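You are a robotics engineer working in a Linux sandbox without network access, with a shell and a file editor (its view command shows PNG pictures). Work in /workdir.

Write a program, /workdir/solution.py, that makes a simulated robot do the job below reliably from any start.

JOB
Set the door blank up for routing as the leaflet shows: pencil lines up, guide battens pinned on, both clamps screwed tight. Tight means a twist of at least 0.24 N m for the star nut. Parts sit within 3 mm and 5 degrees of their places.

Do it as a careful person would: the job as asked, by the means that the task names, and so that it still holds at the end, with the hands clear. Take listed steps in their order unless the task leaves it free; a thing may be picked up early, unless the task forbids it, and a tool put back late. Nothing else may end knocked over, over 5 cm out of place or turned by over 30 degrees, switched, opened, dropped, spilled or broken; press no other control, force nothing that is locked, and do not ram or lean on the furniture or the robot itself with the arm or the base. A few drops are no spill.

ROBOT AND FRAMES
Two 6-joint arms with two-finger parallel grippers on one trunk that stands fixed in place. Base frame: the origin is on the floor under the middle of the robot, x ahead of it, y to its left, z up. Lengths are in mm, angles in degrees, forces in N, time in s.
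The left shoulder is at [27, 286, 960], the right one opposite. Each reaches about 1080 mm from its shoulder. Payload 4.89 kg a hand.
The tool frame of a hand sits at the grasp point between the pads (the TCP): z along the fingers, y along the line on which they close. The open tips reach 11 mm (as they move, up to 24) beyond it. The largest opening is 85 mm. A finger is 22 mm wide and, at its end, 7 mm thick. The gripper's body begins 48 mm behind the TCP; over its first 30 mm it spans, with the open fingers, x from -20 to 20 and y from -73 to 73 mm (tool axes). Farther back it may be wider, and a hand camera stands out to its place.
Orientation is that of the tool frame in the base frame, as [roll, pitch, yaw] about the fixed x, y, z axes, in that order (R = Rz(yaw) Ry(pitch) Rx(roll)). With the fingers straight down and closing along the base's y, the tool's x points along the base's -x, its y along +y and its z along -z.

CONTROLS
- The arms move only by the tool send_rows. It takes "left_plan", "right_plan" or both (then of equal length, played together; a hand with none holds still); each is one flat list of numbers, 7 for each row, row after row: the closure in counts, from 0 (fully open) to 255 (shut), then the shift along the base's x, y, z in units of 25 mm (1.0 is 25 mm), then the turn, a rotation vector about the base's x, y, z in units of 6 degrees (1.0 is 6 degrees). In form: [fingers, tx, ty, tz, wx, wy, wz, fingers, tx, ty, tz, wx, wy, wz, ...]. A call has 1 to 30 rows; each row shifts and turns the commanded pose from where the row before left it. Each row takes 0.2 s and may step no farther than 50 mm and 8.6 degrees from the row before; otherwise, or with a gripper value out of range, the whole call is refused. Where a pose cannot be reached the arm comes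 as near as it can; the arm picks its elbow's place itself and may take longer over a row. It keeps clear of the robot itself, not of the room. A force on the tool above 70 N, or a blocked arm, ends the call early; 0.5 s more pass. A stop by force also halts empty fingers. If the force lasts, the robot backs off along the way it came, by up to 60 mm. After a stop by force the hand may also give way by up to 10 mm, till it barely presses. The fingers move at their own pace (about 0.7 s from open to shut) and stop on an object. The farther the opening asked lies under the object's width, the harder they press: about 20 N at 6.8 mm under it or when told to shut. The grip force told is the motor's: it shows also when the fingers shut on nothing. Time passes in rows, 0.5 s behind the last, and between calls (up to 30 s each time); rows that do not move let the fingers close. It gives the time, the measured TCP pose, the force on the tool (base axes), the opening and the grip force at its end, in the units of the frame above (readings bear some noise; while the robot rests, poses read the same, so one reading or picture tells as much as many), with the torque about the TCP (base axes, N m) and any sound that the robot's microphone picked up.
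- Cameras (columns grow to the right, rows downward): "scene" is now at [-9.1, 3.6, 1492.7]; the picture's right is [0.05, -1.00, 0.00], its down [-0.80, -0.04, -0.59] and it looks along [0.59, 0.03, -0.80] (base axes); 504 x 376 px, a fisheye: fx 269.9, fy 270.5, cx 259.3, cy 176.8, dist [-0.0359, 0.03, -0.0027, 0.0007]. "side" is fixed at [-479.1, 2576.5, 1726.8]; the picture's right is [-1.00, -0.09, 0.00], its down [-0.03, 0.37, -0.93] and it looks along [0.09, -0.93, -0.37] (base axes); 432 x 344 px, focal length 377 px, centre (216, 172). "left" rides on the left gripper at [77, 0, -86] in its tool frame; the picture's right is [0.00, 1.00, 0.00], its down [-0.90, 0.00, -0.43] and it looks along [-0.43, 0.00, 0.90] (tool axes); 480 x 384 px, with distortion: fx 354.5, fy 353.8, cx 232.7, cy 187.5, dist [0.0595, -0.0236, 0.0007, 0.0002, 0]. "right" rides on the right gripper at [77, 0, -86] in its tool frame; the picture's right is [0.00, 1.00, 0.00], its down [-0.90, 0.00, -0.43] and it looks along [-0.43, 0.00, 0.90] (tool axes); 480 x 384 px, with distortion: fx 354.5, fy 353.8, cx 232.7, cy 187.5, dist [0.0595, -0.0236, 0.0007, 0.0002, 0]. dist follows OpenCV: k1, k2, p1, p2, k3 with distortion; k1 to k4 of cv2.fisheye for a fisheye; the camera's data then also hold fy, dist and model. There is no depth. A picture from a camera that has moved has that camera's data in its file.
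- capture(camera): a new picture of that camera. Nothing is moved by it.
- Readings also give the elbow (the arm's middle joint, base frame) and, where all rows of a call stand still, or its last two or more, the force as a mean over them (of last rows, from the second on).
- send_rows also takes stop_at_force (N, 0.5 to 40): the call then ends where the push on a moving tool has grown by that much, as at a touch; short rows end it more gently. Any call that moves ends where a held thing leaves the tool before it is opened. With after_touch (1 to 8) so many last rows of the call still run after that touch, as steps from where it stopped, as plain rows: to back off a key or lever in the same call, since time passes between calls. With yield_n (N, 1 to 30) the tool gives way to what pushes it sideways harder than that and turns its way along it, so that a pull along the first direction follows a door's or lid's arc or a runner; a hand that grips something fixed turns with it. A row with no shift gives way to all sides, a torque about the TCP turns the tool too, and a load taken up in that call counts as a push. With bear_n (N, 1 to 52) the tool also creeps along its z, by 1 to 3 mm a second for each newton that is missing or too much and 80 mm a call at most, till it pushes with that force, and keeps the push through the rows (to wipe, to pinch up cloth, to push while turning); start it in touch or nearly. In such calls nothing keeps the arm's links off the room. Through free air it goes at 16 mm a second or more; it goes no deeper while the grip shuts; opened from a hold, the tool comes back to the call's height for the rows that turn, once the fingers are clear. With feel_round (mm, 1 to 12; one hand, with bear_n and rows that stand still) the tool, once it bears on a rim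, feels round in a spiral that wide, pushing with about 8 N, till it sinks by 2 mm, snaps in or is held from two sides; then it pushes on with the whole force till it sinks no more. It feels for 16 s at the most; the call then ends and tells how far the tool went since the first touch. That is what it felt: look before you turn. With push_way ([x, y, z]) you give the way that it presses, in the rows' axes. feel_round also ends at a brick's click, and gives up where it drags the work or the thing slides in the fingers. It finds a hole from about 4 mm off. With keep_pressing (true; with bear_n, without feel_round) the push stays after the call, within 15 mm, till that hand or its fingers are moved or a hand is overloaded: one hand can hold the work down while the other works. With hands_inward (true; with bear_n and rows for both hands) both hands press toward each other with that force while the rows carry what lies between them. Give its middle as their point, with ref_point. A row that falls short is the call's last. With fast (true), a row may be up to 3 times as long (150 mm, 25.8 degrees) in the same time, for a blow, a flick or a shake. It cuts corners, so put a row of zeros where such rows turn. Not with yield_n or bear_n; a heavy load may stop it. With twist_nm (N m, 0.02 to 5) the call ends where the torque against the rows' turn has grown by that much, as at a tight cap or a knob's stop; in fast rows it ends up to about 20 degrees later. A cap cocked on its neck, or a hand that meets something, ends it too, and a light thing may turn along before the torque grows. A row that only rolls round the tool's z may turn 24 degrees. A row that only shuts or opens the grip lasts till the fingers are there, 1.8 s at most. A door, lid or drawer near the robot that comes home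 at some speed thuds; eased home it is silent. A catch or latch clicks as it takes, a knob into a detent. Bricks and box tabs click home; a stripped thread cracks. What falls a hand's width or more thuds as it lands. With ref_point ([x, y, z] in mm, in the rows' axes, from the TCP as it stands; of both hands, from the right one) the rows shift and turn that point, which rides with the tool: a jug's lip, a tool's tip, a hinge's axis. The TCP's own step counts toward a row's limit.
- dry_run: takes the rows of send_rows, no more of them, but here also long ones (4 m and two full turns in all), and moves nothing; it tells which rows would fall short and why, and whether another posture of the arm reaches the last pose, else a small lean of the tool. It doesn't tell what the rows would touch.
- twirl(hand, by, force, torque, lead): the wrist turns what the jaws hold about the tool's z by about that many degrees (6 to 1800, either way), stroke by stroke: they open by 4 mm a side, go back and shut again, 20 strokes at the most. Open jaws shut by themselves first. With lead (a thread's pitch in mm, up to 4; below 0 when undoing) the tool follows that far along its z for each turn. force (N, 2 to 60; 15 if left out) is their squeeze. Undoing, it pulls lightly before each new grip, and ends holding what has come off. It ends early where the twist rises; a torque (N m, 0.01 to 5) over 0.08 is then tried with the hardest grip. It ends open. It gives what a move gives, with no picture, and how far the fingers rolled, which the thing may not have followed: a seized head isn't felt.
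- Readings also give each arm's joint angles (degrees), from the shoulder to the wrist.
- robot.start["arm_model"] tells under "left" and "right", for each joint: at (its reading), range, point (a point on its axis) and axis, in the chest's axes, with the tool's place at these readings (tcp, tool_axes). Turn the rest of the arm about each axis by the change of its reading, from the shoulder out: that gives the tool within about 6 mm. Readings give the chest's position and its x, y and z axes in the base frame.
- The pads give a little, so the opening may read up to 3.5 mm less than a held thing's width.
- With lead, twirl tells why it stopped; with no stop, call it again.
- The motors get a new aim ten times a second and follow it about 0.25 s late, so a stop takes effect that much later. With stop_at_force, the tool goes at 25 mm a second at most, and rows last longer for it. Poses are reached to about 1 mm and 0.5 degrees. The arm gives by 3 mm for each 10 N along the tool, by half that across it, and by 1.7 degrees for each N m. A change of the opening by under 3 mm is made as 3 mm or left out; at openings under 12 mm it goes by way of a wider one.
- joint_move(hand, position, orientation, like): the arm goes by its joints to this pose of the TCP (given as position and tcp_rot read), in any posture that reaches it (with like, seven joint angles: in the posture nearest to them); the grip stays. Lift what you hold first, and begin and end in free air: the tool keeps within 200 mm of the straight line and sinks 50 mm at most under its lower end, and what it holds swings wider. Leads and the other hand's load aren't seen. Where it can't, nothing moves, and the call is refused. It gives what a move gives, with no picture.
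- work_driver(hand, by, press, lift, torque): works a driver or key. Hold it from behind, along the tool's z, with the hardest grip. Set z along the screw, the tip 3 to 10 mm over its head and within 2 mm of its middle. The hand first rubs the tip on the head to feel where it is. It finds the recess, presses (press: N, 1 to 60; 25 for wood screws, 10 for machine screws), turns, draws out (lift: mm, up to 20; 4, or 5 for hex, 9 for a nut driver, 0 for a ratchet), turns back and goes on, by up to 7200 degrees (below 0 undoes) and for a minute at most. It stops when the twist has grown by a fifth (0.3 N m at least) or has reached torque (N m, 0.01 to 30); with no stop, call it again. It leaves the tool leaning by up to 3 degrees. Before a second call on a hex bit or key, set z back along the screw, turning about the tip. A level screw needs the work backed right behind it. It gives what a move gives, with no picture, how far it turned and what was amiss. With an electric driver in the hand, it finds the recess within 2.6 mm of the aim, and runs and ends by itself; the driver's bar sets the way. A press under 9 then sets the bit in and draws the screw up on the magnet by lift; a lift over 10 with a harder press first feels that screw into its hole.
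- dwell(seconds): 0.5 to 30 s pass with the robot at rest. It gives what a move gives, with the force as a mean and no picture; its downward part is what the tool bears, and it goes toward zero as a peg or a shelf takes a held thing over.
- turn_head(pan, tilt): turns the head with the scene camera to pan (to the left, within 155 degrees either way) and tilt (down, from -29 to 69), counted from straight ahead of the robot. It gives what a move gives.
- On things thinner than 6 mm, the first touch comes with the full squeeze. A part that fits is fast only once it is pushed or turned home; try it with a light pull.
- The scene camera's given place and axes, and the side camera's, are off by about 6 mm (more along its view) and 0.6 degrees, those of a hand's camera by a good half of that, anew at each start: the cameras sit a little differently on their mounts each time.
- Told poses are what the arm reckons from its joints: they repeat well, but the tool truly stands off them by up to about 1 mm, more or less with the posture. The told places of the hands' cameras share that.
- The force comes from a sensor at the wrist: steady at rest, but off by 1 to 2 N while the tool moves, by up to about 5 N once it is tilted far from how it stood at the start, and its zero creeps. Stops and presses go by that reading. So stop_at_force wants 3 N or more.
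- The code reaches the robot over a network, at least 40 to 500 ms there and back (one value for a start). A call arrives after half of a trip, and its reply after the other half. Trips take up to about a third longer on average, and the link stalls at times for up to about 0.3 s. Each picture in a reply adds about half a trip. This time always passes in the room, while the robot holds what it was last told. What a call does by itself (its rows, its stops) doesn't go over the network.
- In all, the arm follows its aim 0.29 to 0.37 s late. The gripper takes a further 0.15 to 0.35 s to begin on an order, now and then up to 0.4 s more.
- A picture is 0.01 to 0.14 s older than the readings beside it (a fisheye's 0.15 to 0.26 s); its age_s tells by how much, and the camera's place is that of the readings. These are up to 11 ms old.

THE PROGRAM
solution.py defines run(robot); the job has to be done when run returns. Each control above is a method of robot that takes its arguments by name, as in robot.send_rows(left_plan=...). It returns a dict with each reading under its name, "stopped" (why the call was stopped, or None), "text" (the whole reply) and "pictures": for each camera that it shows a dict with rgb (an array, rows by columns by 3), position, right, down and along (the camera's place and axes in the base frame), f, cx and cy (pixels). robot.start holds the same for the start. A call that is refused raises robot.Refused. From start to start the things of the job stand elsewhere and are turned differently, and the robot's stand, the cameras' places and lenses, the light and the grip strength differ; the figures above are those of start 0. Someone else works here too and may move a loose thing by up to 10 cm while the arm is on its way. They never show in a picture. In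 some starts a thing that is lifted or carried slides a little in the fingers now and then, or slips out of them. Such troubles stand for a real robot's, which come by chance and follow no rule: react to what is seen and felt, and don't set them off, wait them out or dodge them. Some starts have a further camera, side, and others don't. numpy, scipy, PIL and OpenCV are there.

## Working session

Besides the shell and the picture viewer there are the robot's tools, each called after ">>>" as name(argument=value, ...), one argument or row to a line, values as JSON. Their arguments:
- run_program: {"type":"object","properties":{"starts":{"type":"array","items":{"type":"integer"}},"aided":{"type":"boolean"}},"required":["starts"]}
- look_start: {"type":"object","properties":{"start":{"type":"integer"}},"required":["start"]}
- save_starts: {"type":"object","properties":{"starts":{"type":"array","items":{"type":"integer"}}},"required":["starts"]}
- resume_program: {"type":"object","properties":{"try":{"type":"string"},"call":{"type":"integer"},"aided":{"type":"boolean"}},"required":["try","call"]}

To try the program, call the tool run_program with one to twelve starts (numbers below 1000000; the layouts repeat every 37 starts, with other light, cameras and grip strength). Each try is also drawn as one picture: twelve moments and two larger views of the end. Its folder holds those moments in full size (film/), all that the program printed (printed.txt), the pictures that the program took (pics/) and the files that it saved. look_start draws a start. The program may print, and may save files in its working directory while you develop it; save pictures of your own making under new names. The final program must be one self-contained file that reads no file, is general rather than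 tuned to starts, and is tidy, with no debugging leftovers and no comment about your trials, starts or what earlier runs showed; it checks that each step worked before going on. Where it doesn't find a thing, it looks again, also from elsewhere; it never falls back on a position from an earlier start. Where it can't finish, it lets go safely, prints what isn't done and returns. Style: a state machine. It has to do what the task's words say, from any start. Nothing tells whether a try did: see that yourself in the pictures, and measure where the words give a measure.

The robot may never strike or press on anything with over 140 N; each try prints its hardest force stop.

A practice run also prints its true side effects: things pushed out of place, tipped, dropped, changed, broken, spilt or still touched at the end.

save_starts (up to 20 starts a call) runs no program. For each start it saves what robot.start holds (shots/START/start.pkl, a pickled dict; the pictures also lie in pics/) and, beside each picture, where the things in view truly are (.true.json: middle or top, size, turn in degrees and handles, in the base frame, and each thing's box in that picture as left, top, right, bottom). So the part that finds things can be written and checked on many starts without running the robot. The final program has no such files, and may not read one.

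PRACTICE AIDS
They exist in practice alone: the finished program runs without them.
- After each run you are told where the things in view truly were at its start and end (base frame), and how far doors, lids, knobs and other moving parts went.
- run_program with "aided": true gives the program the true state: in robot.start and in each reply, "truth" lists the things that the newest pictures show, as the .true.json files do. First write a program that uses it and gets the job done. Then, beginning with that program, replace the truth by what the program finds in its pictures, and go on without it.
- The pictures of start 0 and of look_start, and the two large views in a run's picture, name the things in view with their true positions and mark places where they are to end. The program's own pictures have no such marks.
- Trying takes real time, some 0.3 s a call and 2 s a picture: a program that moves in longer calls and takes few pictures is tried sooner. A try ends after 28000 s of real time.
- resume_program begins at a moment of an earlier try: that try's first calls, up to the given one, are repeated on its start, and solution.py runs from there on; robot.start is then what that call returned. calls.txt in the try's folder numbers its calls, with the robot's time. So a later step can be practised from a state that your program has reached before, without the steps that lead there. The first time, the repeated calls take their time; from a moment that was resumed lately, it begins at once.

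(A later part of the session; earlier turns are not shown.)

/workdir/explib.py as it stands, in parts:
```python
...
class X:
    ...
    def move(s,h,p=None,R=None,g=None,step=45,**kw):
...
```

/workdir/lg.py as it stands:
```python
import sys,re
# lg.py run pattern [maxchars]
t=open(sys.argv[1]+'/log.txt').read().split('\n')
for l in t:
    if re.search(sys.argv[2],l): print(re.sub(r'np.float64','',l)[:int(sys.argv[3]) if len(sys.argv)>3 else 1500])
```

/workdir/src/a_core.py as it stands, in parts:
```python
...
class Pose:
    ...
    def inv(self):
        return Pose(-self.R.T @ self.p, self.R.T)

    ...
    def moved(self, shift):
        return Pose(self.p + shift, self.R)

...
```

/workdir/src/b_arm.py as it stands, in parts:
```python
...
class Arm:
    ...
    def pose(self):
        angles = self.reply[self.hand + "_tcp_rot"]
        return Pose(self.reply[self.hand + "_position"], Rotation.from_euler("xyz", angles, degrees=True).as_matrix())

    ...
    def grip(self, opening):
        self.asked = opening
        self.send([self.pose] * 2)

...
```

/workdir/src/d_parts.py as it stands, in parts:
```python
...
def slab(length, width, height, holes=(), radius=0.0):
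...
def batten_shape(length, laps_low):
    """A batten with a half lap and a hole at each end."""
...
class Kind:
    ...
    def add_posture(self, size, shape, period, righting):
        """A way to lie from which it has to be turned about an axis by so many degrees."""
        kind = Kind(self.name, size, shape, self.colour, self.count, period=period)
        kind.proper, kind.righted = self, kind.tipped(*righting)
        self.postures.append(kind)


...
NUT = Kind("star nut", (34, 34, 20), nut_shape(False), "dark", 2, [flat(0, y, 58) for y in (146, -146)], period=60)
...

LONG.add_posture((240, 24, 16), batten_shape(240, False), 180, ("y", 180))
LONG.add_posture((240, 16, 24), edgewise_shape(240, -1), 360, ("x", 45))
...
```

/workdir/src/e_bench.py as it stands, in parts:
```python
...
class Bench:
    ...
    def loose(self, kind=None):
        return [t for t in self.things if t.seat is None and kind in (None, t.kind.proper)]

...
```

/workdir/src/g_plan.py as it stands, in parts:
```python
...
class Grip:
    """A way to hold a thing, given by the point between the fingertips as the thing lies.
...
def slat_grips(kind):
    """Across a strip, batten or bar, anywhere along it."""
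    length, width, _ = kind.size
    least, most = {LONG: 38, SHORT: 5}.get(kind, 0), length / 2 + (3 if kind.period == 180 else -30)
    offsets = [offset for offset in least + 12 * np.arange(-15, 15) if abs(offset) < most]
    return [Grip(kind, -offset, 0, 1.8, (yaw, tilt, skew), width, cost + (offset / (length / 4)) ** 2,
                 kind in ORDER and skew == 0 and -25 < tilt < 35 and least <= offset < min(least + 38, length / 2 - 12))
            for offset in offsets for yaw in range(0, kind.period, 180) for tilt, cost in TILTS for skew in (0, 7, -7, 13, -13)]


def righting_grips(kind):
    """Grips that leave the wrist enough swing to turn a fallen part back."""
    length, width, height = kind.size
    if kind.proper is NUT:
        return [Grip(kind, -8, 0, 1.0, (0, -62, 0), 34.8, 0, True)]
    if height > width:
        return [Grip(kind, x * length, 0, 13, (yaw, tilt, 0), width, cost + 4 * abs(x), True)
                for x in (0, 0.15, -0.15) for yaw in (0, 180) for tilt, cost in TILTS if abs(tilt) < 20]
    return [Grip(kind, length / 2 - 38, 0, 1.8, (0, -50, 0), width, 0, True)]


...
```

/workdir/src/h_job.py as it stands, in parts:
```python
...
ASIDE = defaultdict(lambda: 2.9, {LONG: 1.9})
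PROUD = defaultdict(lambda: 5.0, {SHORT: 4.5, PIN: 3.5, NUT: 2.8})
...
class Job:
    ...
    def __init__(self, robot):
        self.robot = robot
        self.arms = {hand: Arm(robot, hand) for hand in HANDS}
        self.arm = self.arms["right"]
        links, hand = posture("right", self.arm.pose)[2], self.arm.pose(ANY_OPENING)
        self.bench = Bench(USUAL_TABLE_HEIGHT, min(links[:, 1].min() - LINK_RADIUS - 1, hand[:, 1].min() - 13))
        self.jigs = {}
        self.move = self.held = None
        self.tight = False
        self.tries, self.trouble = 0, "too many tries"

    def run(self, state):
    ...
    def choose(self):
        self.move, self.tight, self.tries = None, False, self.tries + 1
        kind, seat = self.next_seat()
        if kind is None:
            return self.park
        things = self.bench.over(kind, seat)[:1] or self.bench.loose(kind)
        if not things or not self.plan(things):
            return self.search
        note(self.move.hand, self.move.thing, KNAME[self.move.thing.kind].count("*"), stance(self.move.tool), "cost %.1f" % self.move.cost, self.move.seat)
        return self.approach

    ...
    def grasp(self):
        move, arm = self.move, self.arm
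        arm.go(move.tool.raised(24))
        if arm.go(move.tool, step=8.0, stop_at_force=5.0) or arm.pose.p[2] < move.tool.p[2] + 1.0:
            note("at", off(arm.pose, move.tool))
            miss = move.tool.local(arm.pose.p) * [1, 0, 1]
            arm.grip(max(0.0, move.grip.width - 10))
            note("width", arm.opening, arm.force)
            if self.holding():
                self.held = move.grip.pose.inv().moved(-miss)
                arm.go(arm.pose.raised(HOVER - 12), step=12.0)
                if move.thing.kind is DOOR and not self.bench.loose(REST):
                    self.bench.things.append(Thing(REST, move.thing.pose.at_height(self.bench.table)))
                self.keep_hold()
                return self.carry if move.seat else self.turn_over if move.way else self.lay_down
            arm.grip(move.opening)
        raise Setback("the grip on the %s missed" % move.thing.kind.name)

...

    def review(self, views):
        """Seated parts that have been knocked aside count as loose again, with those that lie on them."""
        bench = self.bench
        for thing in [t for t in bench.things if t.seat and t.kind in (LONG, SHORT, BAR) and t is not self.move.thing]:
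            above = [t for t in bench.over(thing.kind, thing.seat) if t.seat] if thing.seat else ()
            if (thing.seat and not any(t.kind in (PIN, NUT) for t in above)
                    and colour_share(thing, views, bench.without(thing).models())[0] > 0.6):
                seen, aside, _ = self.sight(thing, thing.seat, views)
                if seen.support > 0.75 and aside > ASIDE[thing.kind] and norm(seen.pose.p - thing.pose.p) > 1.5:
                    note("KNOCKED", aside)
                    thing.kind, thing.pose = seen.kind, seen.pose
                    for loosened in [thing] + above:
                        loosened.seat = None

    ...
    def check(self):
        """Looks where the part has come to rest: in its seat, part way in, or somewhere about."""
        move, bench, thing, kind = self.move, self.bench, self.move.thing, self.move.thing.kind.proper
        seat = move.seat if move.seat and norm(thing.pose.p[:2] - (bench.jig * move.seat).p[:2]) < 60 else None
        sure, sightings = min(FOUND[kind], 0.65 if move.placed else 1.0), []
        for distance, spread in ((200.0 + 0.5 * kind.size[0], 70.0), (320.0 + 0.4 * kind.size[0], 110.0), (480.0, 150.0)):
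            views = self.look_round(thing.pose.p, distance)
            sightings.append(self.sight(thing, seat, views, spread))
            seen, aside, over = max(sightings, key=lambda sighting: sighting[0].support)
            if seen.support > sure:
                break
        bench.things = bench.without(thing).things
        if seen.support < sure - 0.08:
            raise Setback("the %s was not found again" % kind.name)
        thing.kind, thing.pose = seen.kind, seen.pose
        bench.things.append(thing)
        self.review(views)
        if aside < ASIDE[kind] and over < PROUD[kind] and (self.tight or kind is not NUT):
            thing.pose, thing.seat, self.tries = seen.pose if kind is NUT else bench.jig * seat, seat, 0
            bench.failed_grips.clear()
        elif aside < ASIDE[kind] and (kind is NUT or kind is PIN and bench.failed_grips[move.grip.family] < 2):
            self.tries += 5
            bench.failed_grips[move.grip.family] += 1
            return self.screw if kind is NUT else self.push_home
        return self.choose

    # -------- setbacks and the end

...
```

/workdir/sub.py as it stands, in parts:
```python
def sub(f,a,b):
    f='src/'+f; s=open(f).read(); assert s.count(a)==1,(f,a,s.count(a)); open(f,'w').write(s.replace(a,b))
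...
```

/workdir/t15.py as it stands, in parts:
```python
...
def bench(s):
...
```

```bash
cd /workdir && cat src/e_bench.py src/b_arm.py src/a_core.py
```

```text
# ---------------------------------------------------------------- what is known of the bench

MAP_CORNER, MAP_SIZE = np.array([350.0, -850.0]), (1000, 1700)
MARGINS = (8, 4, 2, 1)


class Bench:
    """The table, the jig and the things on them, as far as they have been seen."""

    def __init__(self, table, wall):
        self.table, self.wall, self.front = table, wall, None
        self.jig = None
        self.things = []
        self.failed_grips = Counter()
        self.clutter = np.zeros(MAP_SIZE, np.float32)
        self.backdrop = np.zeros(MAP_SIZE, bool)

    def loose(self, kind=None):
        return [t for t in self.things if t.seat is None and kind in (None, t.kind.proper)]

    def missing(self, kind):
        return kind.count - sum(t.kind.proper is kind for t in self.things)

    def without(self, thing):
        rest = copy.copy(self)
        rest.things = [t for t in self.things if t is not thing]
        return rest

    def models(self):
        return [(JIG.shape, self.jig)] + [t.model for t in self.things]

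    def on_table(self, points, inset=-15):
        """Which points lie over the table, and not behind the foot of the leaflet."""
        cells = map_cells(points)
        return (points[..., 0] > self.front + inset) & (points[..., 1] > self.wall) & ~self.backdrop[cells[..., 0], cells[..., 1]]

    def fills(self, points):
        """Which of the points lie in the table or in something known."""
        inside = points[..., 2] < self.table
        for shape, pose in self.models():
            local = pose.local(points)
            for low, high in shape.boxes:
                inside |= ((low < local) & (local < high)).all(-1)
        return inside

    def over(self, kind, seat):
        """The parts in or over a seat, besides those that are seated below it, the highest first."""
        place, later = self.jig * seat, ORDER[ORDER.index(kind) + 1:]
        parts = [t for t in self.things if t.kind.proper in (later if t.seat else ORDER)
                 and (np.abs(place.local(t.pose(t.kind.skin))[:, :2]) < np.abs(kind.skin[:, :2]).max(0) + 2).all(1).any()]
        return sorted(parts, key=lambda t: -t.pose(t.kind.skin)[:, 2].mean() - ORDER.index(t.kind.proper))


def map_cells(points):
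    return np.clip((points[..., :2] - MAP_CORNER).round().astype(int), 0, np.array(MAP_SIZE) - 1)


class Relief:
    """The bench as a map of heights in 1 mm cells, widened by each of the margins; tells what a hand would meet."""

    def __init__(self, bench):
        self.bench = bench
        heights = bench.clutter.copy()
        hulls = [pose(hull) for shape, pose in bench.models() for hull in shape.hulls()] if bench.jig else []
        for hull in sorted(hulls, key=lambda h: h[:, 2].max()):
            cells = cv2.convexHull(((hull[:, :2] - MAP_CORNER)[:, ::-1] * 16).round().astype(np.int32))
            cv2.fillConvexPoly(heights, cells, float(hull[:, 2].max() - bench.table), shift=4)
        heights = np.maximum(heights, bench.clutter)
        self.layers = {}
        for margin in range(1, MARGINS[0] + 1):
            heights = cv2.dilate(heights, cv2.getStructuringElement(cv2.MORPH_CROSS if margin % 2 else cv2.MORPH_RECT, (3, 3)))
            if margin in MARGINS:
                self.layers[margin] = heights

    def gaps(self, points, margin):
        """The heights of the points over whatever stands within the margin of them."""
        cells = map_cells(points)
        return points[:, 2] - self.layers[margin][cells[:, 0], cells[:, 1]] - self.bench.table

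    def gap(self, points, margin):
        return -np.inf if points[:, 1].min() < self.bench.wall + margin + 4 else self.gaps(points, margin).min()

    def reaches(self, hand, tool, spare=2.0):
        """Whether the arm gets there with its links clear of the wall and the bench."""
        reach, roll, joints = posture(hand, tool)
        if reach < spare or abs(roll) > ROLL_LIMIT or joints[:, 1].min() < self.bench.wall + LINK_RADIUS + spare - 2:
            return False
        around = np.array([(0, 0, -1), (0.7, 0, -0.7), (-0.7, 0, -0.7), (0, 0.7, -0.7), (0, -0.7, -0.7)]) * (LINK_RADIUS - 12)
        return self.gap((joints[:, None] + around).reshape(-1, 3), 4) > 3 + min(spare, 2)

    def room(self, tool, opening):
        """The widest margin that the hand keeps from everything round it, or 0."""
        fingers, body = (tool(points) for points in hand_skin(round(opening)))
        for margin in MARGINS:
            if self.gap(fingers, margin) > 0.4 and self.gap(body, max(margin, 2)) > 3:
                return margin
        return 0

    def passable(self, hand, way, skin):
        """Whether the hand and its load, given as points in the tool's frame, go freely along the waypoints."""
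        for start, goal in zip(way, way[1:]):
            upright = norm(goal.p[:2] - start.p[:2]) < 0.5 and np.abs(goal.R - start.R).max() < 0.01
            if not all(self.reaches(hand, tool, -1.0) and (upright or self.gap(tool(skin), 8) > 8)
                       for tool in sweep(hand, start, goal, 15.0)):
                return False
        return True

    def exits(self, hand, end, height, skin):
        """Free ways from a pose up to a height over the table and aside, each with how far aside it leads."""
        top = end.raised(max(0.0, self.bench.table + height - end(skin)[:, 2].min()))
        rise = next((p for p in (top, end.raised((top.p[2] - end.p[2]) / 2)) if posture(hand, p)[0] > 0), end)
        home = unit((SHOULDERS[hand] - end.p) * [1, 1, 0])
        for pull in np.array([(0, 0, 0), (0, 50, 0), (-70, 0, 0), (-60, 50, 0), (0, 120, 0), 130 * home, (-140, 120, 0), 240 * home]):
            way = [end, rise, drawn_in(hand, top.moved(pull))]
            if self.passable(hand, way, skin):
                yield norm(pull), way

    def route(self, hand, start, goal, skin):
        """Waypoints of a free way: straight, else over the things between, else round by the table's front."""
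        if self.passable(hand, [start, goal], skin):
            return [start, goal]
        for count, height in itertools.product((1, 3, 8), (35, 60, 90, 125, 170, 230)):
            pairs = itertools.product(*(itertools.islice(self.exits(hand, end, height, skin), count) for end in (start, goal)))
            for (_, out), (_, back) in sorted(pairs, key=lambda pair: pair[0][0] + pair[1][0]):
                if self.passable(hand, [out[-1], back[-1]], skin):
                    return without_repeats(out + back[::-1])
        return None

    def low_rows(self, hand, way, skin):
        """Rows along the way, lowered to pass just over what stands under them, so that a load has not far to fall."""
        rows = way[:1] + rows_along(hand, way, 32.0)
        heights, loads = np.array([tool.p[2] for tool in rows]), np.array([tool(skin) for tool in rows])
        along = np.r_[0, norm(np.diff(loads[..., :2], axis=0)).max(1).clip(0, 30).cumsum()]
        spare = np.minimum([self.gap(load, 8) - 12 for load in loads], loads[..., 2].min(1) - self.bench.table - 36).clip(0)
        spare[[0, -1]] = 0
        needed = (heights - spare - (np.abs(along[:, None] - along) - 30).clip(0)).max(1)
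        low = without_repeats([tool.at_height(z) for tool, z in zip(rows, np.minimum(heights, needed))])
        return (low if self.passable(hand, low, skin) else rows)[1:]


def drawn_in(hand, tool):
    """The pose, moved toward the shoulder as far as it takes to be within easy reach."""
    inward = unit((SHOULDERS[hand] - tool.p) * [1, 1, 0])
    for _ in range(20):
        if posture(hand, tool)[0] > 8:
            break
        tool = tool.moved(8 * inward)
    return tool


def vantages(hand, relief, target, distance, yaw=0.0, yaws=(0, 25, -25, 50, -50, 90, -90)):
    """Tool poses that show the target clear of the fingers, the most upright and least turned first."""
    options = []
    for swing, tilt, skew in itertools.product(yaws, range(-20, 41, 10), (0, 12, -12, 24, -24, 36, -36)):
        tool = hand_pose((0, 0, 0), yaw + swing, tilt, skew)
        camera = tool * MOUNT
        sight = camera.R @ unit(np.array([0, -0.12, 1.0]))
        slant = np.degrees(np.arccos(-sight[2]))
        options.append((slant + abs(swing) / 6 + abs(skew) / 10, tool.moved(target - distance * sight - camera.p)))
    for _, tool in sorted(options, key=lambda option: option[0]):
        if relief.reaches(hand, tool, 8.0) and relief.gap(tool(ANY_OPENING), 8) > 12:
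            yield tool


def rows_along(hand, way, step):
    return [tool for start, goal in zip(way, way[1:]) for tool in sweep(hand, start, goal, step)]


def without_repeats(way):
    return way[:1] + [b for a, b in zip(way, way[1:]) if norm(b.p - a.p) > 0.01 or np.abs(b.R - a.R).max() > 1e-4]


class Arm:
    """One arm with its latest readings; turns waypoints into rows."""

    def __init__(self, robot, hand):
        self.robot, self.hand = robot, hand
        self.reply = robot.start
        self.asked = self.opening
        self.mount = MOUNT

    @property
    def pose(self):
        angles = self.reply[self.hand + "_tcp_rot"]
        return Pose(self.reply[self.hand + "_position"], Rotation.from_euler("xyz", angles, degrees=True).as_matrix())

    @property
    def opening(self):
        return self.reply[self.hand + "_gripper_width"]

    @property
    def force(self):
        return np.array(self.reply[self.hand + "_contact_force"], float)

    def send(self, poses, **options):
        """Plays one row for each pose; tells whether all of them ran and took the arm there."""
        counts = float(np.clip((85.0 - self.asked) * 3.0, 0, 255))
        last = self.pose
        for first in range(0, len(poses), 30):
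            plan = []
            for pose in poses[first:first + 30]:
                plan += [counts, *(pose.p - last.p) / 25.0, *to_rotvec(pose.R @ last.R.T) / 6.0]
                last = pose
            self.reply = self.robot.send_rows(**{self.hand + "_plan": [float(v) for v in plan]}, **options)
            if self.reply["stopped"] or norm(self.pose.p - last.p) > 6 or norm(to_rotvec(self.pose.R @ last.R.T)) > 4:
                return False
        return True

    def go(self, *waypoints, step=40.0, **options):
        return self.send(rows_along(self.hand, (self.pose,) + waypoints, step) + [waypoints[-1]], **options)

    def grip(self, opening):
        self.asked = opening
        self.send([self.pose] * 2)

    def look(self):
        return View(self.robot.capture(camera=self.hand)["pictures"][self.hand], self)
import copy
import itertools
from collections import Counter, defaultdict
from functools import cached_property, lru_cache

import cv2
import numpy as np
from scipy.spatial.transform import Rotation

# ---------------------------------------------------------------- geometry

HANDS = ("left", "right")
UP = np.array([0.0, 0.0, 1.0])


def turn(axis, degrees):
    """Rotation matrix about the x, y or z axis."""
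    c, s = np.cos(np.radians(degrees)), np.sin(np.radians(degrees))
    i, j = {"x": (1, 2), "y": (2, 0), "z": (0, 1)}[axis]
    m = np.eye(3)
    m[i, i], m[i, j], m[j, i], m[j, j] = c, -s, s, c
    return m


def from_rotvec(degrees):
    return cv2.Rodrigues(np.radians(np.asarray(degrees, float)))[0]


def to_rotvec(matrix):
    return Rotation.from_matrix(matrix).as_rotvec(degrees=True)


def wrap(degrees, period=360.0):
    return (degrees + period / 2) % period - period / 2


def norm(v):
    return np.linalg.norm(v, axis=-1)


def unit(v):
    return v / norm(v)[..., None]


def cross(a, b):
    return np.array([a[1] * b[2] - a[2] * b[1], a[2] * b[0] - a[0] * b[2], a[0] * b[1] - a[1] * b[0]])


class Pose:
    """A rigid transform: position p (mm) and rotation R."""

    def __init__(self, p=(0, 0, 0), R=None):
        self.p = np.array(p, float)
        self.R = np.eye(3) if R is None else np.array(R, float)

    def __mul__(self, other):
        return Pose(self.p + self.R @ other.p, self.R @ other.R)

    def __call__(self, points):
        return np.asarray(points, float) @ self.R.T + self.p

    def inv(self):
        return Pose(-self.R.T @ self.p, self.R.T)

    def local(self, points):
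        return (np.asarray(points, float) - self.p) @ self.R

    def moved(self, shift):
        return Pose(self.p + shift, self.R)

    def raised(self, height):
        return self.moved(UP * height)

    def at_height(self, z):
        return self.raised(z - self.p[2])

    def nudged(self, change):
        """Shifted (mm) and turned (degrees) in its own axes."""
        return self * Pose(change[:3], from_rotvec(change[3:6]))

    @property
    def yaw(self):
        return float(np.degrees(np.arctan2(self.R[1, 0], self.R[0, 0])))

    @property
    def lean(self):
        return float(np.degrees(np.arccos(np.clip(self.R[2, 2], -1, 1))))

    def __repr__(self):
        return "(%.1f, %.1f, %.1f; yaw %.2f, lean %.2f)" % (*self.p, self.yaw, self.lean)


def flat(x, y, z, yaw=0.0):
    return Pose((x, y, z), turn("z", yaw))


def box_skin(xs, ys, zs, spacing):
    """Points on the faces of a box."""
    axes = [np.linspace(a, b, max(2, int(np.ceil(abs(b - a) / spacing)) + 1)) for a, b in (xs, ys, zs)]
    points = np.stack(np.meshgrid(*axes, indexing="ij"), -1).reshape(-1, 3)
    return points[((points == points[0]) | (points == points[-1])).any(1)]


# ---------------------------------------------------------------- the robot's build

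DOWN = np.diag([-1.0, 1.0, -1.0])
MOUNT = Pose((77, 0, -86.4), turn("y", -25.5) @ turn("z", 90))
SHOULDERS = {"left": np.array([60.0, 420.0, 960.0]), "right": np.array([60.0, -420.0, 960.0])}
ROLL_LIMIT = 170.0
LINK_RADIUS = 70.0


def hand_pose(point, yaw=0.0, tilt=0.0, skew=0.0):
    """Fingers down, turned by yaw, leaning away from the camera by tilt and along the closing line by skew."""
    return Pose(point, turn("z", yaw) @ turn("y", -tilt) @ turn("x", skew) @ DOWN)


def stance(tool):
    """Yaw, tilt and skew of a tool pose."""
    return Rotation.from_matrix(tool.R @ DOWN).as_euler("ZYX", degrees=True) * [1, -1, 1]


def tip_reach(opening):
    """How far the fingertips stand beyond the TCP at an opening."""
    return np.sqrt(57.5 ** 2 - (opening / 2 - 5.7) ** 2) - 32.8


def posture(hand, tool):
    """Inverse kinematics: reach to spare (mm), wrist roll (degrees) and the places of the wrist's joints."""
    side = 1.0 if hand == "left" else -1.0
    base, z = SHOULDERS[hand], tool.R[:, 2]
    wrist = tool.p - 242.0 * z
    w = wrist - base
    heading = np.arctan2(w[1], w[0]) + side * np.arcsin(min(1.0, 134.0 / np.hypot(w[0], w[1])))
    inward = side * np.array([np.sin(heading), -np.cos(heading), 0.0])
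    link = side * unit(cross(inward, z))
    knuckle = wrist - 100.0 * link
    fore = knuckle - 127.0 * inward
    roll = np.degrees(np.arctan2(link @ tool.R[:, 1], -link @ tool.R[:, 0]))
    return 817.0 - norm(fore - base), -roll, np.array([fore, knuckle, wrist])


@lru_cache(maxsize=None)
def hand_skin(opening):
    """Points on the fingers and on the rest of the hand, in the tool's frame."""
    tip, y = tip_reach(opening), opening / 2
    finger = np.vstack([box_skin((-11, 11), (y, y + 7.5), (tip - 7, tip), 2.5),
                        box_skin((-11, 11), (y, y + 13.5), (tip - 38, tip - 6), 4.0)])
    links = np.vstack([box_skin((-15, 15), (y, y + 28), (tip - 50, tip - 39), 9.0),
                       box_skin((-17, 17), (y, min(y + 40, 75)), (tip - 70, tip - 50), 12.0),
                       box_skin((-19, 19), (0, 75), (-92, tip - 70), 14.0)])
    body = np.vstack([box_skin((-20, 20), (-25, 25), (-70, -48), 14.0), box_skin((-36, 36), (-36, 36), (-200, -100), 18.0),
                      box_skin((62, 100), (-13, 13), (-114, -82), 13.0), box_skin((-57, -35), (-16, 16), (-120, -80), 14.0)])
    return np.vstack([finger, finger * [1, -1, 1]]), np.vstack([links, links * [1, -1, 1], body])


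ANY_OPENING = np.vstack([part for opening in (0, 28, 56, 85) for part in hand_skin(opening)])


def finger_pieces(opening):
    """Convex pieces that enclose the finger on the tool's +y side."""
    tip, y = tip_reach(opening), opening / 2
    profile = ((0, 11, 0, 7.5), (5, 11, 0, 8), (7, 11, 0, 13.5), (35, 11, 0, 14), (42, 15, 0, 30), (56, 19, -0.4 * y, 38),
               (80, 20, -0.7 * y, 52))
    rims = [[(x, y + side, tip - up) for x in (-half, half) for side in (inner, outer)]
            for up, half, inner, outer in profile]
    return [np.array(a + b) for a, b in zip(rims, rims[1:])]


def sweep(hand, start, goal, step, turn_step=7.5):
    """Poses on the straight way from start to goal, easing in and out, turning the way that the wrist allows."""
    a, b = stance(start), stance(goal)
    change = b - a
    roll_change = posture(hand, goal)[1] - posture(hand, start)[1]
    change[0] = wrap(change[0] - roll_change) + roll_change
    rows = max(norm(goal.p - start.p) / step, np.abs(change).sum() / turn_step)
    weights = np.r_[0.5, np.ones(int(np.ceil(rows - 1))), 0.5] if rows > 0.5 else np.ones(1)
    return [hand_pose(start.p + t * (goal.p - start.p), *(a + t * change)) for t in np.cumsum(weights) / weights.sum()]
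```

```bash
cd /workdir && python3 lg.py runs/027_start21 'KNOCKED' 900 | head -c 5000; echo; cat sub.py; cat t38.py; cat t40.py; cat dev.py
```

```text
[choose@213] right short batten at (665.9, -199.7, 740.0; yaw 90.00, lean 0.00) 0 [90. -0. 0.] cost 0.6 (0.0, -108.0, 30.0; yaw 0.00, lean 0.00); [approach] #66; #67; short batten at (665.9, -199.6, 740.1; yaw 89.17, lean 0.00) [0.16 0.12 0.09] [89.17 -0. 0. ] 42.00; [grasp] at [0.1 -0.3 -0.3][-0.2 0.3 0.33]; width 23.90 [-0.6 -0.2 0.2]; [carry] #68; in hand [-0.3 -0.2 -0.7][0.22 0.02 0.34] 0.97; [seat] #69; in hand [-0.3 -0.3 0.2][-0.05 0.07 -0.3 ] 0.94; jig [-0.3 -0. 0.1][0. 0. 0.08] 0.94; 6 True [-0.3 -0.4 -0.4][-0.13 0.05 0.13] [-0.1 0.1 -0.9]; 0 True [-0.3 0.1 -0.5][0.07 -0.15 0.03] [0.3 -0.2 -0.2]; #70; in hand [0.1 -0. 0.2][-0.04 -0.33 -0. ] 0.98; miss [0.77 0.28 -1.4 ] [0.87 0.65 -0.74]; [release] [check] #71; #72; SIGHT short batten 0 [0.3 0.6 -1.3][-0.5 -0.63 0.13] [0.93]; SIGHT long batten 0 [1.3 1.3 -1.1][0.38 -1.25 0.16] [0.87]; KNOCKED 2.09; SIGHT long batten 0 [-0.5 0.9 -2

def sub(f,a,b):
    f='src/'+f; s=open(f).read(); assert s.count(a)==1,(f,a,s.count(a)); open(f,'w').write(s.replace(a,b))
def between(f,a,b,new):
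    f='src/'+f; s=open(f).read(); i=s.index(a); j=s.index(b,i) if b else len(s); open(f,'w').write(s[:i]+new+s[j:])
exec(open('dev.py').read())
import time
R='runs/014_start6'
SN=pickle.loads(zlib.decompress(open(R+'/snaps.pkl','rb').read()))[0]
calls=sorted(SN)
rng=np.random.default_rng(1)
for proper,n in ((LONG,3),(SHORT,5),(BAR,11),(NUT,13)):
    c=[c for c in calls if sum(s is not None for _,_,s in SN[c]['things'])==n][0]
    for kind in proper.postures[1:]:
        for trial in range(5):
            b=load_bench(R,call=c)
            t=b.loose(proper)[0]; b.things.remove(t)
            rel=Relief(b)
            for _ in range(2000):
                p=flat(rng.uniform(640,950),rng.uniform(-480,350),b.table,rng.uniform(0,360))
                if rel.gap(p(kind.skin)*[1,1,0]+UP*(b.table+1),8)>0: break
            t=Thing(kind,p); b.things.append(t); log=[]; t0=time.time()
            seat=proper.seats[0]
            for step in range(3):
                m=best_move(b,[t],seat)
                if m is None: log.append('FAIL'); break
                log.append('%s %s c%.1f %s'%('right' if m.way else 'shove' if m.distance else 'seat' if m.seat else 'stage',m.hand[0],m.cost,stance(m.tool).round()))
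                if m.way: log.append('-> %s %s'%(m.target,stance(m.way[-1]).round())); break
                t.pose=m.target or m.shoved(m.distance)[1]
            print(proper.name,proper.postures.index(kind),p.p[:2].round(),round(p.yaw),'%.0fs'%(time.time()-t0),' | '.join(log),flush=True)
exec(open('dev.py').read())
import sys
# posture discrimination on approach views
def run(R):
    S=shots(R); out=[]
    for i in range(len(S)-1):
        a,b=S[i],S[i+1]
        if a['tag']=='approach' and b['tag']=='approach' and b['job']['kind'] and 'batten' in b['job']['kind'] and b['opening']<80 and a['opening']>80:
            V=[mkview(a),mkview(b)]; bench=load_bench(R,b['job']); kind=KINDS[b['job']['kind']].proper
            t=min(bench.loose(kind),key=lambda t:norm(t.pose.local(V[1].tool.p)[1:2]) + max(0,abs(t.pose.local(V[1].tool.p)[0])-100))
            T=[u for v in V for u in v.truth if NAMES.get(u['name']) is kind]
            if not T: continue
            u=min(T,key=lambda u:norm(np.array(u['centre'])-centre(t)))
            if u['centre'][2]>750 or norm(np.array(u['centre'])-centre(t))>12: continue
            others=bench.without(t).models()
            res=[[fit_pose(k.shape,t.pose,vs,ON_TABLE,others,7.0,flat(*t.pose.p))[1] for k in kind.postures[:2]] for vs in (V[:1],V[1:],V)]
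            out.append((R[5:],i,kind.name[0],round(u.get('tilt',0)),np.array(res).ravel()))
    return out
A=[]
for R in sorted(glob.glob('runs/014_*')+glob.glob('runs/018_*')+glob.glob('runs/020_*')):
    try: A+=run(R)
    except FileNotFoundError: pass
for k in 'ls':
    for flip in (0,1):
        X=np.array([a[4] for a in A if a[2]==k and (a[3]>90)==flip])
        if len(X):
            d=(X[:,0::2]-X[:,1::2])*(1-2*flip)
            print(k,flip,len(X),'true min',X[:,flip::2].min(0),'margin min',d.min(0),'p10',np.percentile(d,10,axis=0),'median',np.median(d,0))
for a in A:
    if a[3]>90 or a[4][4]-a[4][5]<0.06: print(*a)
import pickle,glob
for _f in sorted(glob.glob('src/[a-g]_*.py')): exec(compile(open(_f).read(),_f,'exec'))
np.set_printoptions(precision=2,suppress=True,linewidth=170)
class FakeArm:
    def __init__(s,p,mount=None): s.pose=Pose(*p['tcp']); s.opening=p.get('opening',85.2); s.mount=mount or MOUNT; s.hand=p['cam']
def mkview(p,mount=None):
    v=View(p,FakeArm(p,mount or (Pose(*p['mount']) if 'mount' in p else None))); v.truth=p.get('truth'); return v
def overlay(v,items,f=3,others=(),mask=False):
    im=cv2.resize(v.rgb.astype(np.uint8)[:,:,::-1],None,fx=f,fy=f,interpolation=cv2.INTER_CUBIC)
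    if mask:
        cs,_=cv2.findContours(cv2.resize(v.hidden.astype(np.uint8),None,fx=f,fy=f,interpolation=0),0,2); cv2.drawContours(im,cs,-1,(255,0,255),1)
    for sh,pose in items:
        t=Trace(v,sh,pose,others)
        for u in t.pixels: cv2.circle(im,tuple(((u+.5)*f-.5).round().astype(int)),1,(0,255,0),-1)
    return im[::-1,::-1].copy()
def grid(ims,name,cols):
    H=max(o.shape[0] for o in ims);W=max(o.shape[1] for o in ims)
    ims=[cv2.copyMakeBorder(o,0,H-o.shape[0],0,W-o.shape[1],0) for o in ims]
    while len(ims)%cols: ims.append(ims[0]*0)
    cv2.imwrite(name,np.vstack([np.hstack(ims[i:i+cols]) for i in range(0,len(ims),cols)]))
def shots(run):
    import os
    S=pickle.load(open(run+'/shots.pkl','rb'))
    if 'rgb' in S[0]: return S
    F=[f for f in sorted(glob.glob(run+'/pics/*.png'),key=lambda f:int(os.path.basename(f).split('_')[0])) if int(os.path.basename(f).split('_')[0])>0 and ('left' in f or 'right' in f)]
    for s,f in zip(S,F[len(F)-len(S):]): s['rgb']=cv2.imread(f)[:,:,::-1].copy()
    return S
NAMES={'door blank':DOOR,'backing strip':STRIP,'long guide batten':LONG,'short guide batten':SHORT,'guide pin':PIN,'clamp bar':BAR,'star nut':NUT,'guide pin block':BLOCK}
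def centre(t): return t.pose((0,0,-6)) if t.kind is PIN else t.pose((0,0,t.kind.size[2]/2))
def alltruth(V):
    T=[]
    for v in V:
        for t in (v.truth or []):
            if t['name'] in NAMES and not any(u['name']==t['name'] and norm(np.array(u['centre'])-t['centre'])<4 for u in T): T.append(t)
    return T
def compare(things,T):
    out=[];used=set()
    for t in T:
        c=[(norm(centre(u)-t['centre']),i) for i,u in enumerate(things) if u.kind is NAMES[t['name']]]
        d,i=min(c,default=(99,-1))
        if d>8: out.append('MISS %s %s'%(t['name'],t['centre']))
        else:
            used.add(i)
            if d>1.6: out.append('off %s %s'%(t['name'],(centre(things[i])-t['centre']).round(1)))
    return out+['EXTRA %s'%u for i,u in enumerate(things) if i not in used]
def mapimg(b):
    h=Relief(b).layers[1]; im=cv2.applyColorMap(np.clip(np.sqrt(h)*15,0,255).astype(np.uint8),cv2.COLORMAP_TURBO); im[:,int(b.wall-MAP_CORNER[1])]=255; im[int(b.front-MAP_CORNER[0])]=255
    return cv2.resize(im[200:950,100:1650][::-1,::-1],None,fx=.5,fy=.5,interpolation=cv2.INTER_AREA)
import zlib
KINDS={k.name+'*'*i:p for k in ORDER+(BLOCK,REST) for i,p in enumerate(k.postures)}
def load_bench(run,d=None,call=None):
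    SN,maps=pickle.loads(zlib.decompress(open(run+'/snaps.pkl','rb').read()))
    d=d or SN[call]
    b=Bench(d['table'],d['wall']); b.front=d['front']; b.jig=Pose(*d['jig'])
    for n,p,s in d['things']:
        t=Thing(KINDS[n],Pose(*p)); t.seat=None if s is None else t.kind.seats[s]; b.things.append(t)
    b.clutter,b.backdrop=maps[0].astype(np.float32),maps[1]
    return b
```

```bash
cd /workdir && cat src/c_view.py
```

```text
# ---------------------------------------------------------------- pictures and model fitting
class View:
    """A hand camera's picture, with the pose of the tool and the camera."""

    def __init__(self, picture, arm):
        self.rgb = picture["rgb"].astype(np.float32)
        self.height, self.width = self.rgb.shape[:2]
        self.K = np.array([[picture["f"], 0, picture["cx"]], [0, picture["fy"], picture["cy"]], [0, 0, 1.0]])
        self.dist = np.array(picture["dist"], float)
        self.tone = cv2.GaussianBlur(np.log(self.rgb + 20.0), (0, 0), 0.6)
        self.level = cv2.GaussianBlur(self.rgb, (0, 0), 0.6)
        u, _, vt = np.linalg.svd(np.array([picture["right"], picture["down"], picture["along"]], float).T)
        self.tool = Pose(arm.pose.p, u @ vt @ MOUNT.R.T)
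        self.hand, self.opening = arm.hand, arm.opening
        self.remount(arm.mount)

    def remount(self, mount):
        self.camera = self.tool * mount
        pieces = [self.tool(piece * [1, side, 1]) for side in (-1, 1) for piece in finger_pieces(self.opening)]
        self.hidden = self.silhouette(pieces, 3)

    def silhouette(self, hulls, grow):
        """The pixels that these convex solids cover, widened by so many."""
        mask = np.zeros((self.height, self.width), np.uint8)
        for hull in hulls:
            cv2.fillConvexPoly(mask, cv2.convexHull(self.project(hull).round().astype(np.int32)), 1)
        return cv2.dilate(mask, np.ones((2 * grow + 1,) * 2, np.uint8)) > 0

    @cached_property
    def colours(self):
        """Masks of the table and of the parts' colours, told from the table's own hue and brightness."""
        logs = np.log(cv2.GaussianBlur(self.rgb, (0, 0), 1.0) + 6.0)
        tones = np.dstack([logs[..., 0] - logs[..., 1], logs[..., 1] - logs[..., 2], logs[..., 1]])
        brown = (tones[..., 0] > tones[..., 1]) & (tones[..., 0] > 0.2) & ~self.hidden
        table = np.median(tones[brown], 0) if brown.mean() > 0.05 else (0.5, 0.3, np.median(tones[..., 2]) - 0.9)
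        red, yellow, light = np.moveaxis(tones - table, 2, 0)
        blue = red + yellow + tones[..., 0] + tones[..., 1] < -1.12
        wood = ((yellow - red > 0.2) & (yellow > -0.1) & (light > -0.1)) | ((light > 0.6) & ~blue)
        dark = (red < -0.18) & ((yellow < -0.08) | (light < -0.5)) & ~blue & (light < 0.45)
        return {"table": (np.abs(red) < 0.2) & (np.abs(yellow) < 0.2) & (light < 0.6),
                "wood": wood, "blue": blue, "dark": dark, "any": wood | blue | dark}

    def project(self, points, camera=None):
        q, k = (camera or self.camera).local(points), self.dist
        x, y = q[..., 0] / np.maximum(q[..., 2], 1.0), q[..., 1] / np.maximum(q[..., 2], 1.0)
        r2 = np.minimum(x * x + y * y, 1.2)
        gain = 1 + r2 * (k[0] + r2 * (k[1] + r2 * k[4]))
        a = x * gain + 2 * k[2] * x * y + k[3] * (r2 + 2 * np.minimum(x * x, 1.2))
        b = y * gain + 2 * k[3] * x * y + k[2] * (r2 + 2 * np.minimum(y * y, 1.2))
        return np.clip(np.stack([a * self.K[0, 0] + self.K[0, 2], b * self.K[1, 1] + self.K[1, 2]], -1), -3e3, 3e3)

    def on_level(self, pixels, z):
        """Where the rays through these pixels meet the height z."""
        pixels = np.asarray(pixels, float).reshape(-1, 1, 2)
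        rays = np.c_[cv2.undistortPoints(pixels, self.K, self.dist).reshape(-1, 2), np.ones(len(pixels))] @ self.camera.R.T
        return self.camera.p + rays * ((z - self.camera.p[2]) / np.minimum(rays[:, 2], -1e-3))[:, None]

    def inside(self, pixels, margin=2):
        u, v = pixels[..., 0], pixels[..., 1]
        return (u > margin) & (v > margin) & (u < self.width - 1 - margin) & (v < self.height - 1 - margin)

    def shows(self, pixels, margin=2):
        ok = self.inside(pixels, margin)
        at = np.where(ok[..., None], pixels, 0).round().astype(int)
        return ok & ~self.hidden[at[..., 1], at[..., 0]]


def sample(image, pixels):
    grid = np.asarray(pixels, np.float32).reshape(len(pixels), -1, 2)
    values = cv2.remap(image, grid[..., 0], grid[..., 1], cv2.INTER_LINEAR, borderMode=cv2.BORDER_REPLICATE)
    return values.reshape(pixels.shape[:-1] + image.shape[2:])


class Shape:
    """A model: solid boxes and upright rods, and the edges that pictures show of it."""

    def __init__(self):
        self.boxes, self.rods, self.flanks = [], [], []
        self.points, self.tangents = np.zeros((0, 3)), np.zeros((0, 3))

    def add_edge(self, points, tangents):
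        self.points = np.vstack([self.points, points])
        self.tangents = np.vstack([self.tangents, np.broadcast_to(tangents, points.shape)])

    def line(self, a, b, spacing=3.0):
        a, b = np.array(a, float), np.array(b, float)
        count = max(3, int(norm(b - a) / spacing))
        self.add_edge(a + np.linspace(0, 1, count + 2)[1:-1, None] * (b - a), unit(b - a))

    def outline(self, corners, z, spacing=3.0):
        for a, b in zip(corners, corners[1:] + corners[:1]):
            self.line((*a, z), (*b, z), spacing)

    def ring(self, x, y, z, radius, count=16):
        t = np.arange(count) * 2 * np.pi / count
        points = np.c_[x + radius * np.cos(t), y + radius * np.sin(t), np.full(count, z)]
        self.add_edge(points, unit(np.roll(points, -1, 0) - np.roll(points, 1, 0)))

    def prism(self, corners, height, spacing=3.0):
        self.outline(corners, height, spacing)
        self.outline(corners, 0, 2 * spacing)
        for corner in corners:
            self.line((*corner, 0), (*corner, height), spacing)

    def solid(self, xs, ys, zs):
        self.boxes.append(np.sort([xs, ys, zs], axis=1).astype(float).T)

    def rod(self, x, y, zs, radius):
        self.rods.append((np.array([x, y], float), zs, radius))

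    def flank(self, x, y, zs, radii):
        """An upright cylinder or cone, of which pictures show the two sides."""
        heights = np.arange(zs[0] + 0.5, zs[1], 1.0)
        self.flanks.append((np.array([x, y], float), heights, np.interp(heights, zs, radii), np.diff(radii)[0] / np.diff(zs)[0]))

    def edges(self, eye):
        """Edge points and tangents as seen from eye."""
        points, tangents = [self.points], [self.tangents]
        for middle, heights, radii, slope in self.flanks:
            towards = eye[:2] - middle
            sine = np.clip((radii[0] + slope * (eye[2] - heights[0])) / max(norm(towards), 1e-6), -0.99, 0.99)
            for side in (-1, 1):
                outward = unit(sine * towards + side * np.sqrt(1 - sine ** 2) * towards[::-1] * [-1, 1])
                points.append(np.c_[middle + radii[:, None] * outward, heights])
                tangents.append(np.tile(unit(np.r_[slope * outward, 1.0]), (len(heights), 1)))
        return np.vstack(points), np.vstack(tangents)

    def hulls(self):
        """The corners of each solid."""
        t = np.arange(12) * np.pi / 6
        return ([np.array(list(itertools.product(*box.T))) for box in self.boxes]
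                + [np.array([(*(middle + radius * np.array([np.cos(a), np.sin(a)])), z) for a in t for z in zs])
                   for middle, zs, radius in self.rods])

    def hides(self, pose, points, eye, grow=-0.15):
        """Which points the solids, grown by so much, hide from the eye."""
        points, eye = pose.local(points), pose.local(eye)
        ray = eye - points
        ray[np.abs(ray) < 1e-9] = 1e-9
        spans = []
        for low, high in self.boxes:
            a, b = (low - grow - points) / ray, (high + grow - points) / ray
            spans.append((np.minimum(a, b).max(1), np.maximum(a, b).min(1)))
        for middle, zs, radius in self.rods:
            offset, length = points[:, :2] - middle, (ray[:, :2] ** 2).sum(1)
            nearest = -(offset * ray[:, :2]).sum(1) / length
            half = np.sqrt(np.maximum(nearest ** 2 - ((offset ** 2).sum(1) - (radius + grow) ** 2) / length, 0))
            a, b = (zs[0] - grow - points[:, 2]) / ray[:, 2], (zs[1] + grow - points[:, 2]) / ray[:, 2]
            spans.append((np.maximum(nearest - half, np.minimum(a, b)), np.minimum(nearest + half, np.maximum(a, b))))
        return np.any([(near < far) & (far > 0) & (near < 1) for near, far in spans] + [np.zeros(len(ray), bool)], 0)


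def rectangle(half_x, half_y):
    return [(-half_x, -half_y), (half_x, -half_y), (half_x, half_y), (-half_x, half_y)]


class Trace:
    """The visible edge points of a shape in a view, with the picture's contrast across each of them."""

    STEP = 0.5

    def __init__(self, view, shape, pose, others=(), reach=4.0, masked=True):
        eye = view.camera.p
        points, tangents = shape.edges(pose.local(eye))
        placed = pose(points)
        pixels = view.project(placed)
        along = view.project(pose(points + tangents)) - pixels
        length = norm(along)
        scale = view.K[0, 0] / norm(placed - eye)
        keep = (view.shows if masked else view.inside)(pixels) & (length > 0.25 * scale) & ~shape.hides(pose, placed, eye)
        for other, where in others:
            keep[keep] = ~other.hides(where, placed[keep], eye)
        self.view, self.points, self.pixels = view, points[keep], pixels[keep]
        self.count, self.lengthwise = int(keep.sum()), np.abs(tangents[keep, 0]) > 0.9999
        along = along[keep] / length[keep, None]
        self.normals = along[:, ::-1] * [1, -1]
        self.offsets = np.arange(-reach - 1, reach + 1.01, self.STEP)
        if self.count == 0:
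            self.contrast = self.slope = np.zeros((0, len(self.offsets)))
            return
        grid = self.pixels[:, None] + self.offsets[:, None] * self.normals[:, None]
        self.contrast, self.slope = (
            np.linalg.norm(np.gradient(sum(sample(image, grid + t * along[:, None]) for t in (-1.2, 0, 1.2)) / 3,
                                       self.STEP, axis=1), axis=2) * view.inside(grid, 0)
            for image in (view.tone, view.level))

    @property
    def clearness(self):
        """How clearly, on the whole, the picture has an edge near each point."""
        best = self.contrast.max(1)
        return (best / (best + 0.12)).sum() / (self.count + 10)

    def peaks(self, expected, width):
        """For each point the offset of the clearest edge near the expected one, and its weight."""
        c, s, rows = self.contrast, self.slope, np.arange(self.count)
        peak = (s[:, 1:-1] >= s[:, :-2]) & (s[:, 1:-1] > s[:, 2:])
        clear = c[:, 1:-1] / (c[:, 1:-1] + 0.12)
        merit = peak * clear * np.exp(-0.5 * ((self.offsets[1:-1] - expected[:, None]) / width) ** 2)
        best = merit.argmax(1) + 1
        a, b, d = s[rows, best - 1], s[rows, best], s[rows, best + 1]
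        found = self.offsets[best] + self.STEP * np.clip(0.5 * (a - d) / np.minimum(a - 2 * b + d, -1e-6), -0.5, 0.5)
        return found, np.clip((c[rows, best] - 0.02) / 0.08, 0, 1) * (merit.max(1) > 0)

    def shift(self, pose, camera=None):
        """How far across the edges the points move in the picture when the shape stands at pose."""
        return ((self.view.project(pose(self.points), camera) - self.pixels) * self.normals).sum(1)


def settle_edges(traces, shifts, x, spread, widths):
    """Robust least squares on parameters x with prior spreads about zero; shifts(x) gives each trace's edge shifts."""
    x, spread = x.copy(), np.asarray(spread, float)
    free = np.flatnonzero(spread > 0)
    base = np.concatenate(shifts(x))
    jacobian = np.stack([(np.concatenate(shifts(x + np.eye(len(x))[i] * 0.05)) - base) / 0.05 for i in free], 1)
    for width in widths:
        expected = shifts(x)
        found, weight = (np.concatenate(v) for v in zip(*[t.peaks(e, 1.5 * width) for t, e in zip(traces, expected)]))
        miss = found - np.concatenate(expected)
        for _ in range(2):
            w = weight / (1 + (miss / width) ** 2) ** 2 / 0.6 ** 2
            normal = jacobian.T @ (jacobian * w[:, None]) + np.diag(spread[free] ** -2.0)
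            step = np.linalg.solve(normal, jacobian.T @ (w * miss) - x[free] / spread[free] ** 2)
            x[free] += step
            miss = miss - jacobian @ step
    return x, weight * (np.abs(miss) < 1.0)


def passes(reach):
    """Search widths (pixels) of the passes of a fit, from coarse to fine."""
    return [(r, (r / 2.2, r / 3, r / 4)) for r in (reach * 0.55 ** k for k in range(5)) if r > 4] + [(3, (1.4, 1, 0.7, 0.5))]


def fit_pose(shape, pose, views, spread, others=(), reach=6.0, pivot=None):
    """The pose near the given one at which the shape's edges match the views, and the share of them that do.

    The spread tells how freely it may shift and turn, in its own axes or in those of a pivot. Edges along the
    shape's length and across it count alike, so that a long thing cannot match at a wrong place along itself."""
    pivot = pivot or pose
    x, attached = np.zeros(6), pivot.inv() * pose
    for width, widths in passes(reach):
        traces = [t for t in (Trace(view, shape, pivot.nudged(x) * attached, others, width) for view in views) if t.count]
        if sum(t.count for t in traces) < 15:
            return pose, 0.0
        x, matched = settle_edges(traces, lambda v: [t.shift(pivot.nudged(v) * attached) for t in traces], x, spread, widths)
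    lengthwise = np.concatenate([t.lengthwise for t in traces])
    shares = [matched[group].mean() for group in (lengthwise, ~lengthwise) if group.sum() >= 8]
    return pivot.nudged(x) * attached, float(np.mean(shares)) * min(1.0, len(matched) / 40)
```

```bash
cd /workdir && cat > e1.py <<'EOF'
from sub import *
sub('d_parts.py','LONG.add_posture((240, 24, 16), batten_shape(240, False)','STRIP.add_posture((238, 18, 56), slab(238, 18, 56), 180, ("x", 45))\nLONG.add_posture((240, 24, 16), batten_shape(240, False)')
sub('g_plan.py','''    length, width, _ = kind.size
    least, most =''','''    length, width, height = kind.size
    least, most =''')
sub('g_plan.py','Grip(kind, -offset, 0, 1.8, (yaw, tilt, skew), width','Grip(kind, -offset, 0, max(1.8, height - 23), (yaw, tilt, skew), width')
sub('g_plan.py','Grip(kind, x * length, 0, 13, (yaw','Grip(kind, x * length, 0, height - 11, (yaw')
sub('h_job.py','''                self.held = move.grip.pose.inv().moved(-miss)
''','''                self.held, move.thing.seat = move.grip.pose.inv().moved(-miss), None
''')
sub('h_job.py','''        self.tries, self.trouble = 0, "too many tries"
''','''        self.most_seated, self.tries, self.trouble = 0, 0, "too many tries"
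''')
sub('h_job.py','''        self.move, self.tight, self.tries = None, False, self.tries + 1
''','''        seated = len(self.bench.things) - len(self.bench.loose())
        if seated > self.most_seated:
            self.most_seated, self.tries = seated, 0
        self.move, self.tight, self.tries = None, False, self.tries + 1
''')
sub('h_job.py','    def review(self, views):','    def review(self, views, leeway=0.0):')
sub('h_job.py','aside > ASIDE[thing.kind] and norm','aside > ASIDE[thing.kind] + leeway and norm')
sub('h_job.py','''        self.review(views)
        if aside < ASIDE[kind] and over < PROUD[kind] and (self.tight or kind is not NUT):
            thing.pose, thing.seat, self.tries = seen.pose if kind is NUT else bench.jig * seat, seat, 0
''','''        if aside < ASIDE[kind] and over < PROUD[kind] and (self.tight or kind is not NUT):
            thing.pose, thing.seat = seen.pose if kind is NUT else bench.jig * seat, seat
''')
sub('h_job.py','''            return self.screw if kind is NUT else self.push_home
        return self.choose
''','''            return self.screw if kind is NUT else self.push_home
        self.review(views, 1.0)
        return self.choose
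''')
EOF
python3 e1.py; ls runs | tail -15; ls runs/027_start19; cat runs/027_start21/printed.txt | tail -30 | cut -c1-400; cat mkresume.py; cat src/z_drop.py
```

```text
024_start4
025_start4
026_start10
027_start1
027_start14
027_start16
027_start18
027_start19
027_start20
027_start21
027_start23
027_start25
027_start27
027_start30
027_start31
calls.txt
film
film.png
log.txt
pics
printed.txt
shots.pkl
snaps.pkl
solution.py
seated 15 calls 567 real 2606 ['the long batten has moved ;', 'the short batten has moved ;'] caught 0
# usage: mkresume.py run:call[:dropkind] ...   (keyed by the robot's clock)
import sys,pickle,zlib,base64
plain=lambda x: x.tolist() if hasattr(x,'tolist') else {k:plain(v) for k,v in x.items()} if isinstance(x,dict) else type(x)(plain(v) for v in x) if isinstance(x,(list,tuple)) else x
out={}
for a in sys.argv[1:]:
    run,c,*drop=a.split(':'); run='runs/'+run; c=int(c)
    SN,maps=pickle.loads(zlib.decompress(open(run+'/snaps.pkl','rb').read()))
    d=plain(SN[c]); d['things']=[t for t in d['things'] if not (t[2] is None and t[0].split()[0] in drop or t[2]==1 and t[0].split()[0]+'!' in drop)]
    t=[float(l.split()[1]) for l in open(run+'/calls.txt') if l.split()[0]==str(c)][0]
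    out[t]=base64.b85encode(zlib.compress(pickle.dumps((c,d,maps)),9)); print(run,c,t)
open('src/y_resume.py','w').write('RESUME[0]=%r\n'%out)

# dev: lets go of parts on the way, to practise finding and taking them again
TRIES_PER_PART=16
_send=Arm.send; _rng=np.random.default_rng(); _dropped=Counter()
DROP_KINDS={STRIP:0.4,DOOR:0.5,LONG:0.6,SHORT:0.6,PIN:0.5,BAR:0.7,NUT:0.8}
def _drop_send(self,poses,**options):
    j=JOB[0]
    if j.held is not None and STATE[0] in('carry','lay_down') and not options and len(poses)>6:
        key=(j.move.thing.kind,sum(t.seat is not None for t in j.bench.things))
        _dropped[key]+=1
        if _dropped[key]==1 and _rng.random()<DROP_KINDS.get(key[0],0):
            k=int(_rng.integers(1,len(poses)-3)); asked=self.asked; note('INDUCED',k,len(poses))
            rows=[]; last=self.pose
            for i,pose in enumerate(poses[:min(k+4,30)]):
                w=asked if i<min(k,26) else j.move.grip.width+7
                rows+=[float(np.clip((85-w)*3,0,255)),*(pose.p-last.p)/25,*to_rotvec(pose.R@last.R.T)/6]; last=pose
            self.reply=self.robot.send_rows(**{self.hand+'_plan':[float(v) for v in rows]})
            _send(self,[self.pose]*2)
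            return False
    return _send(self,poses,**options)
Arm.send=_drop_send
```

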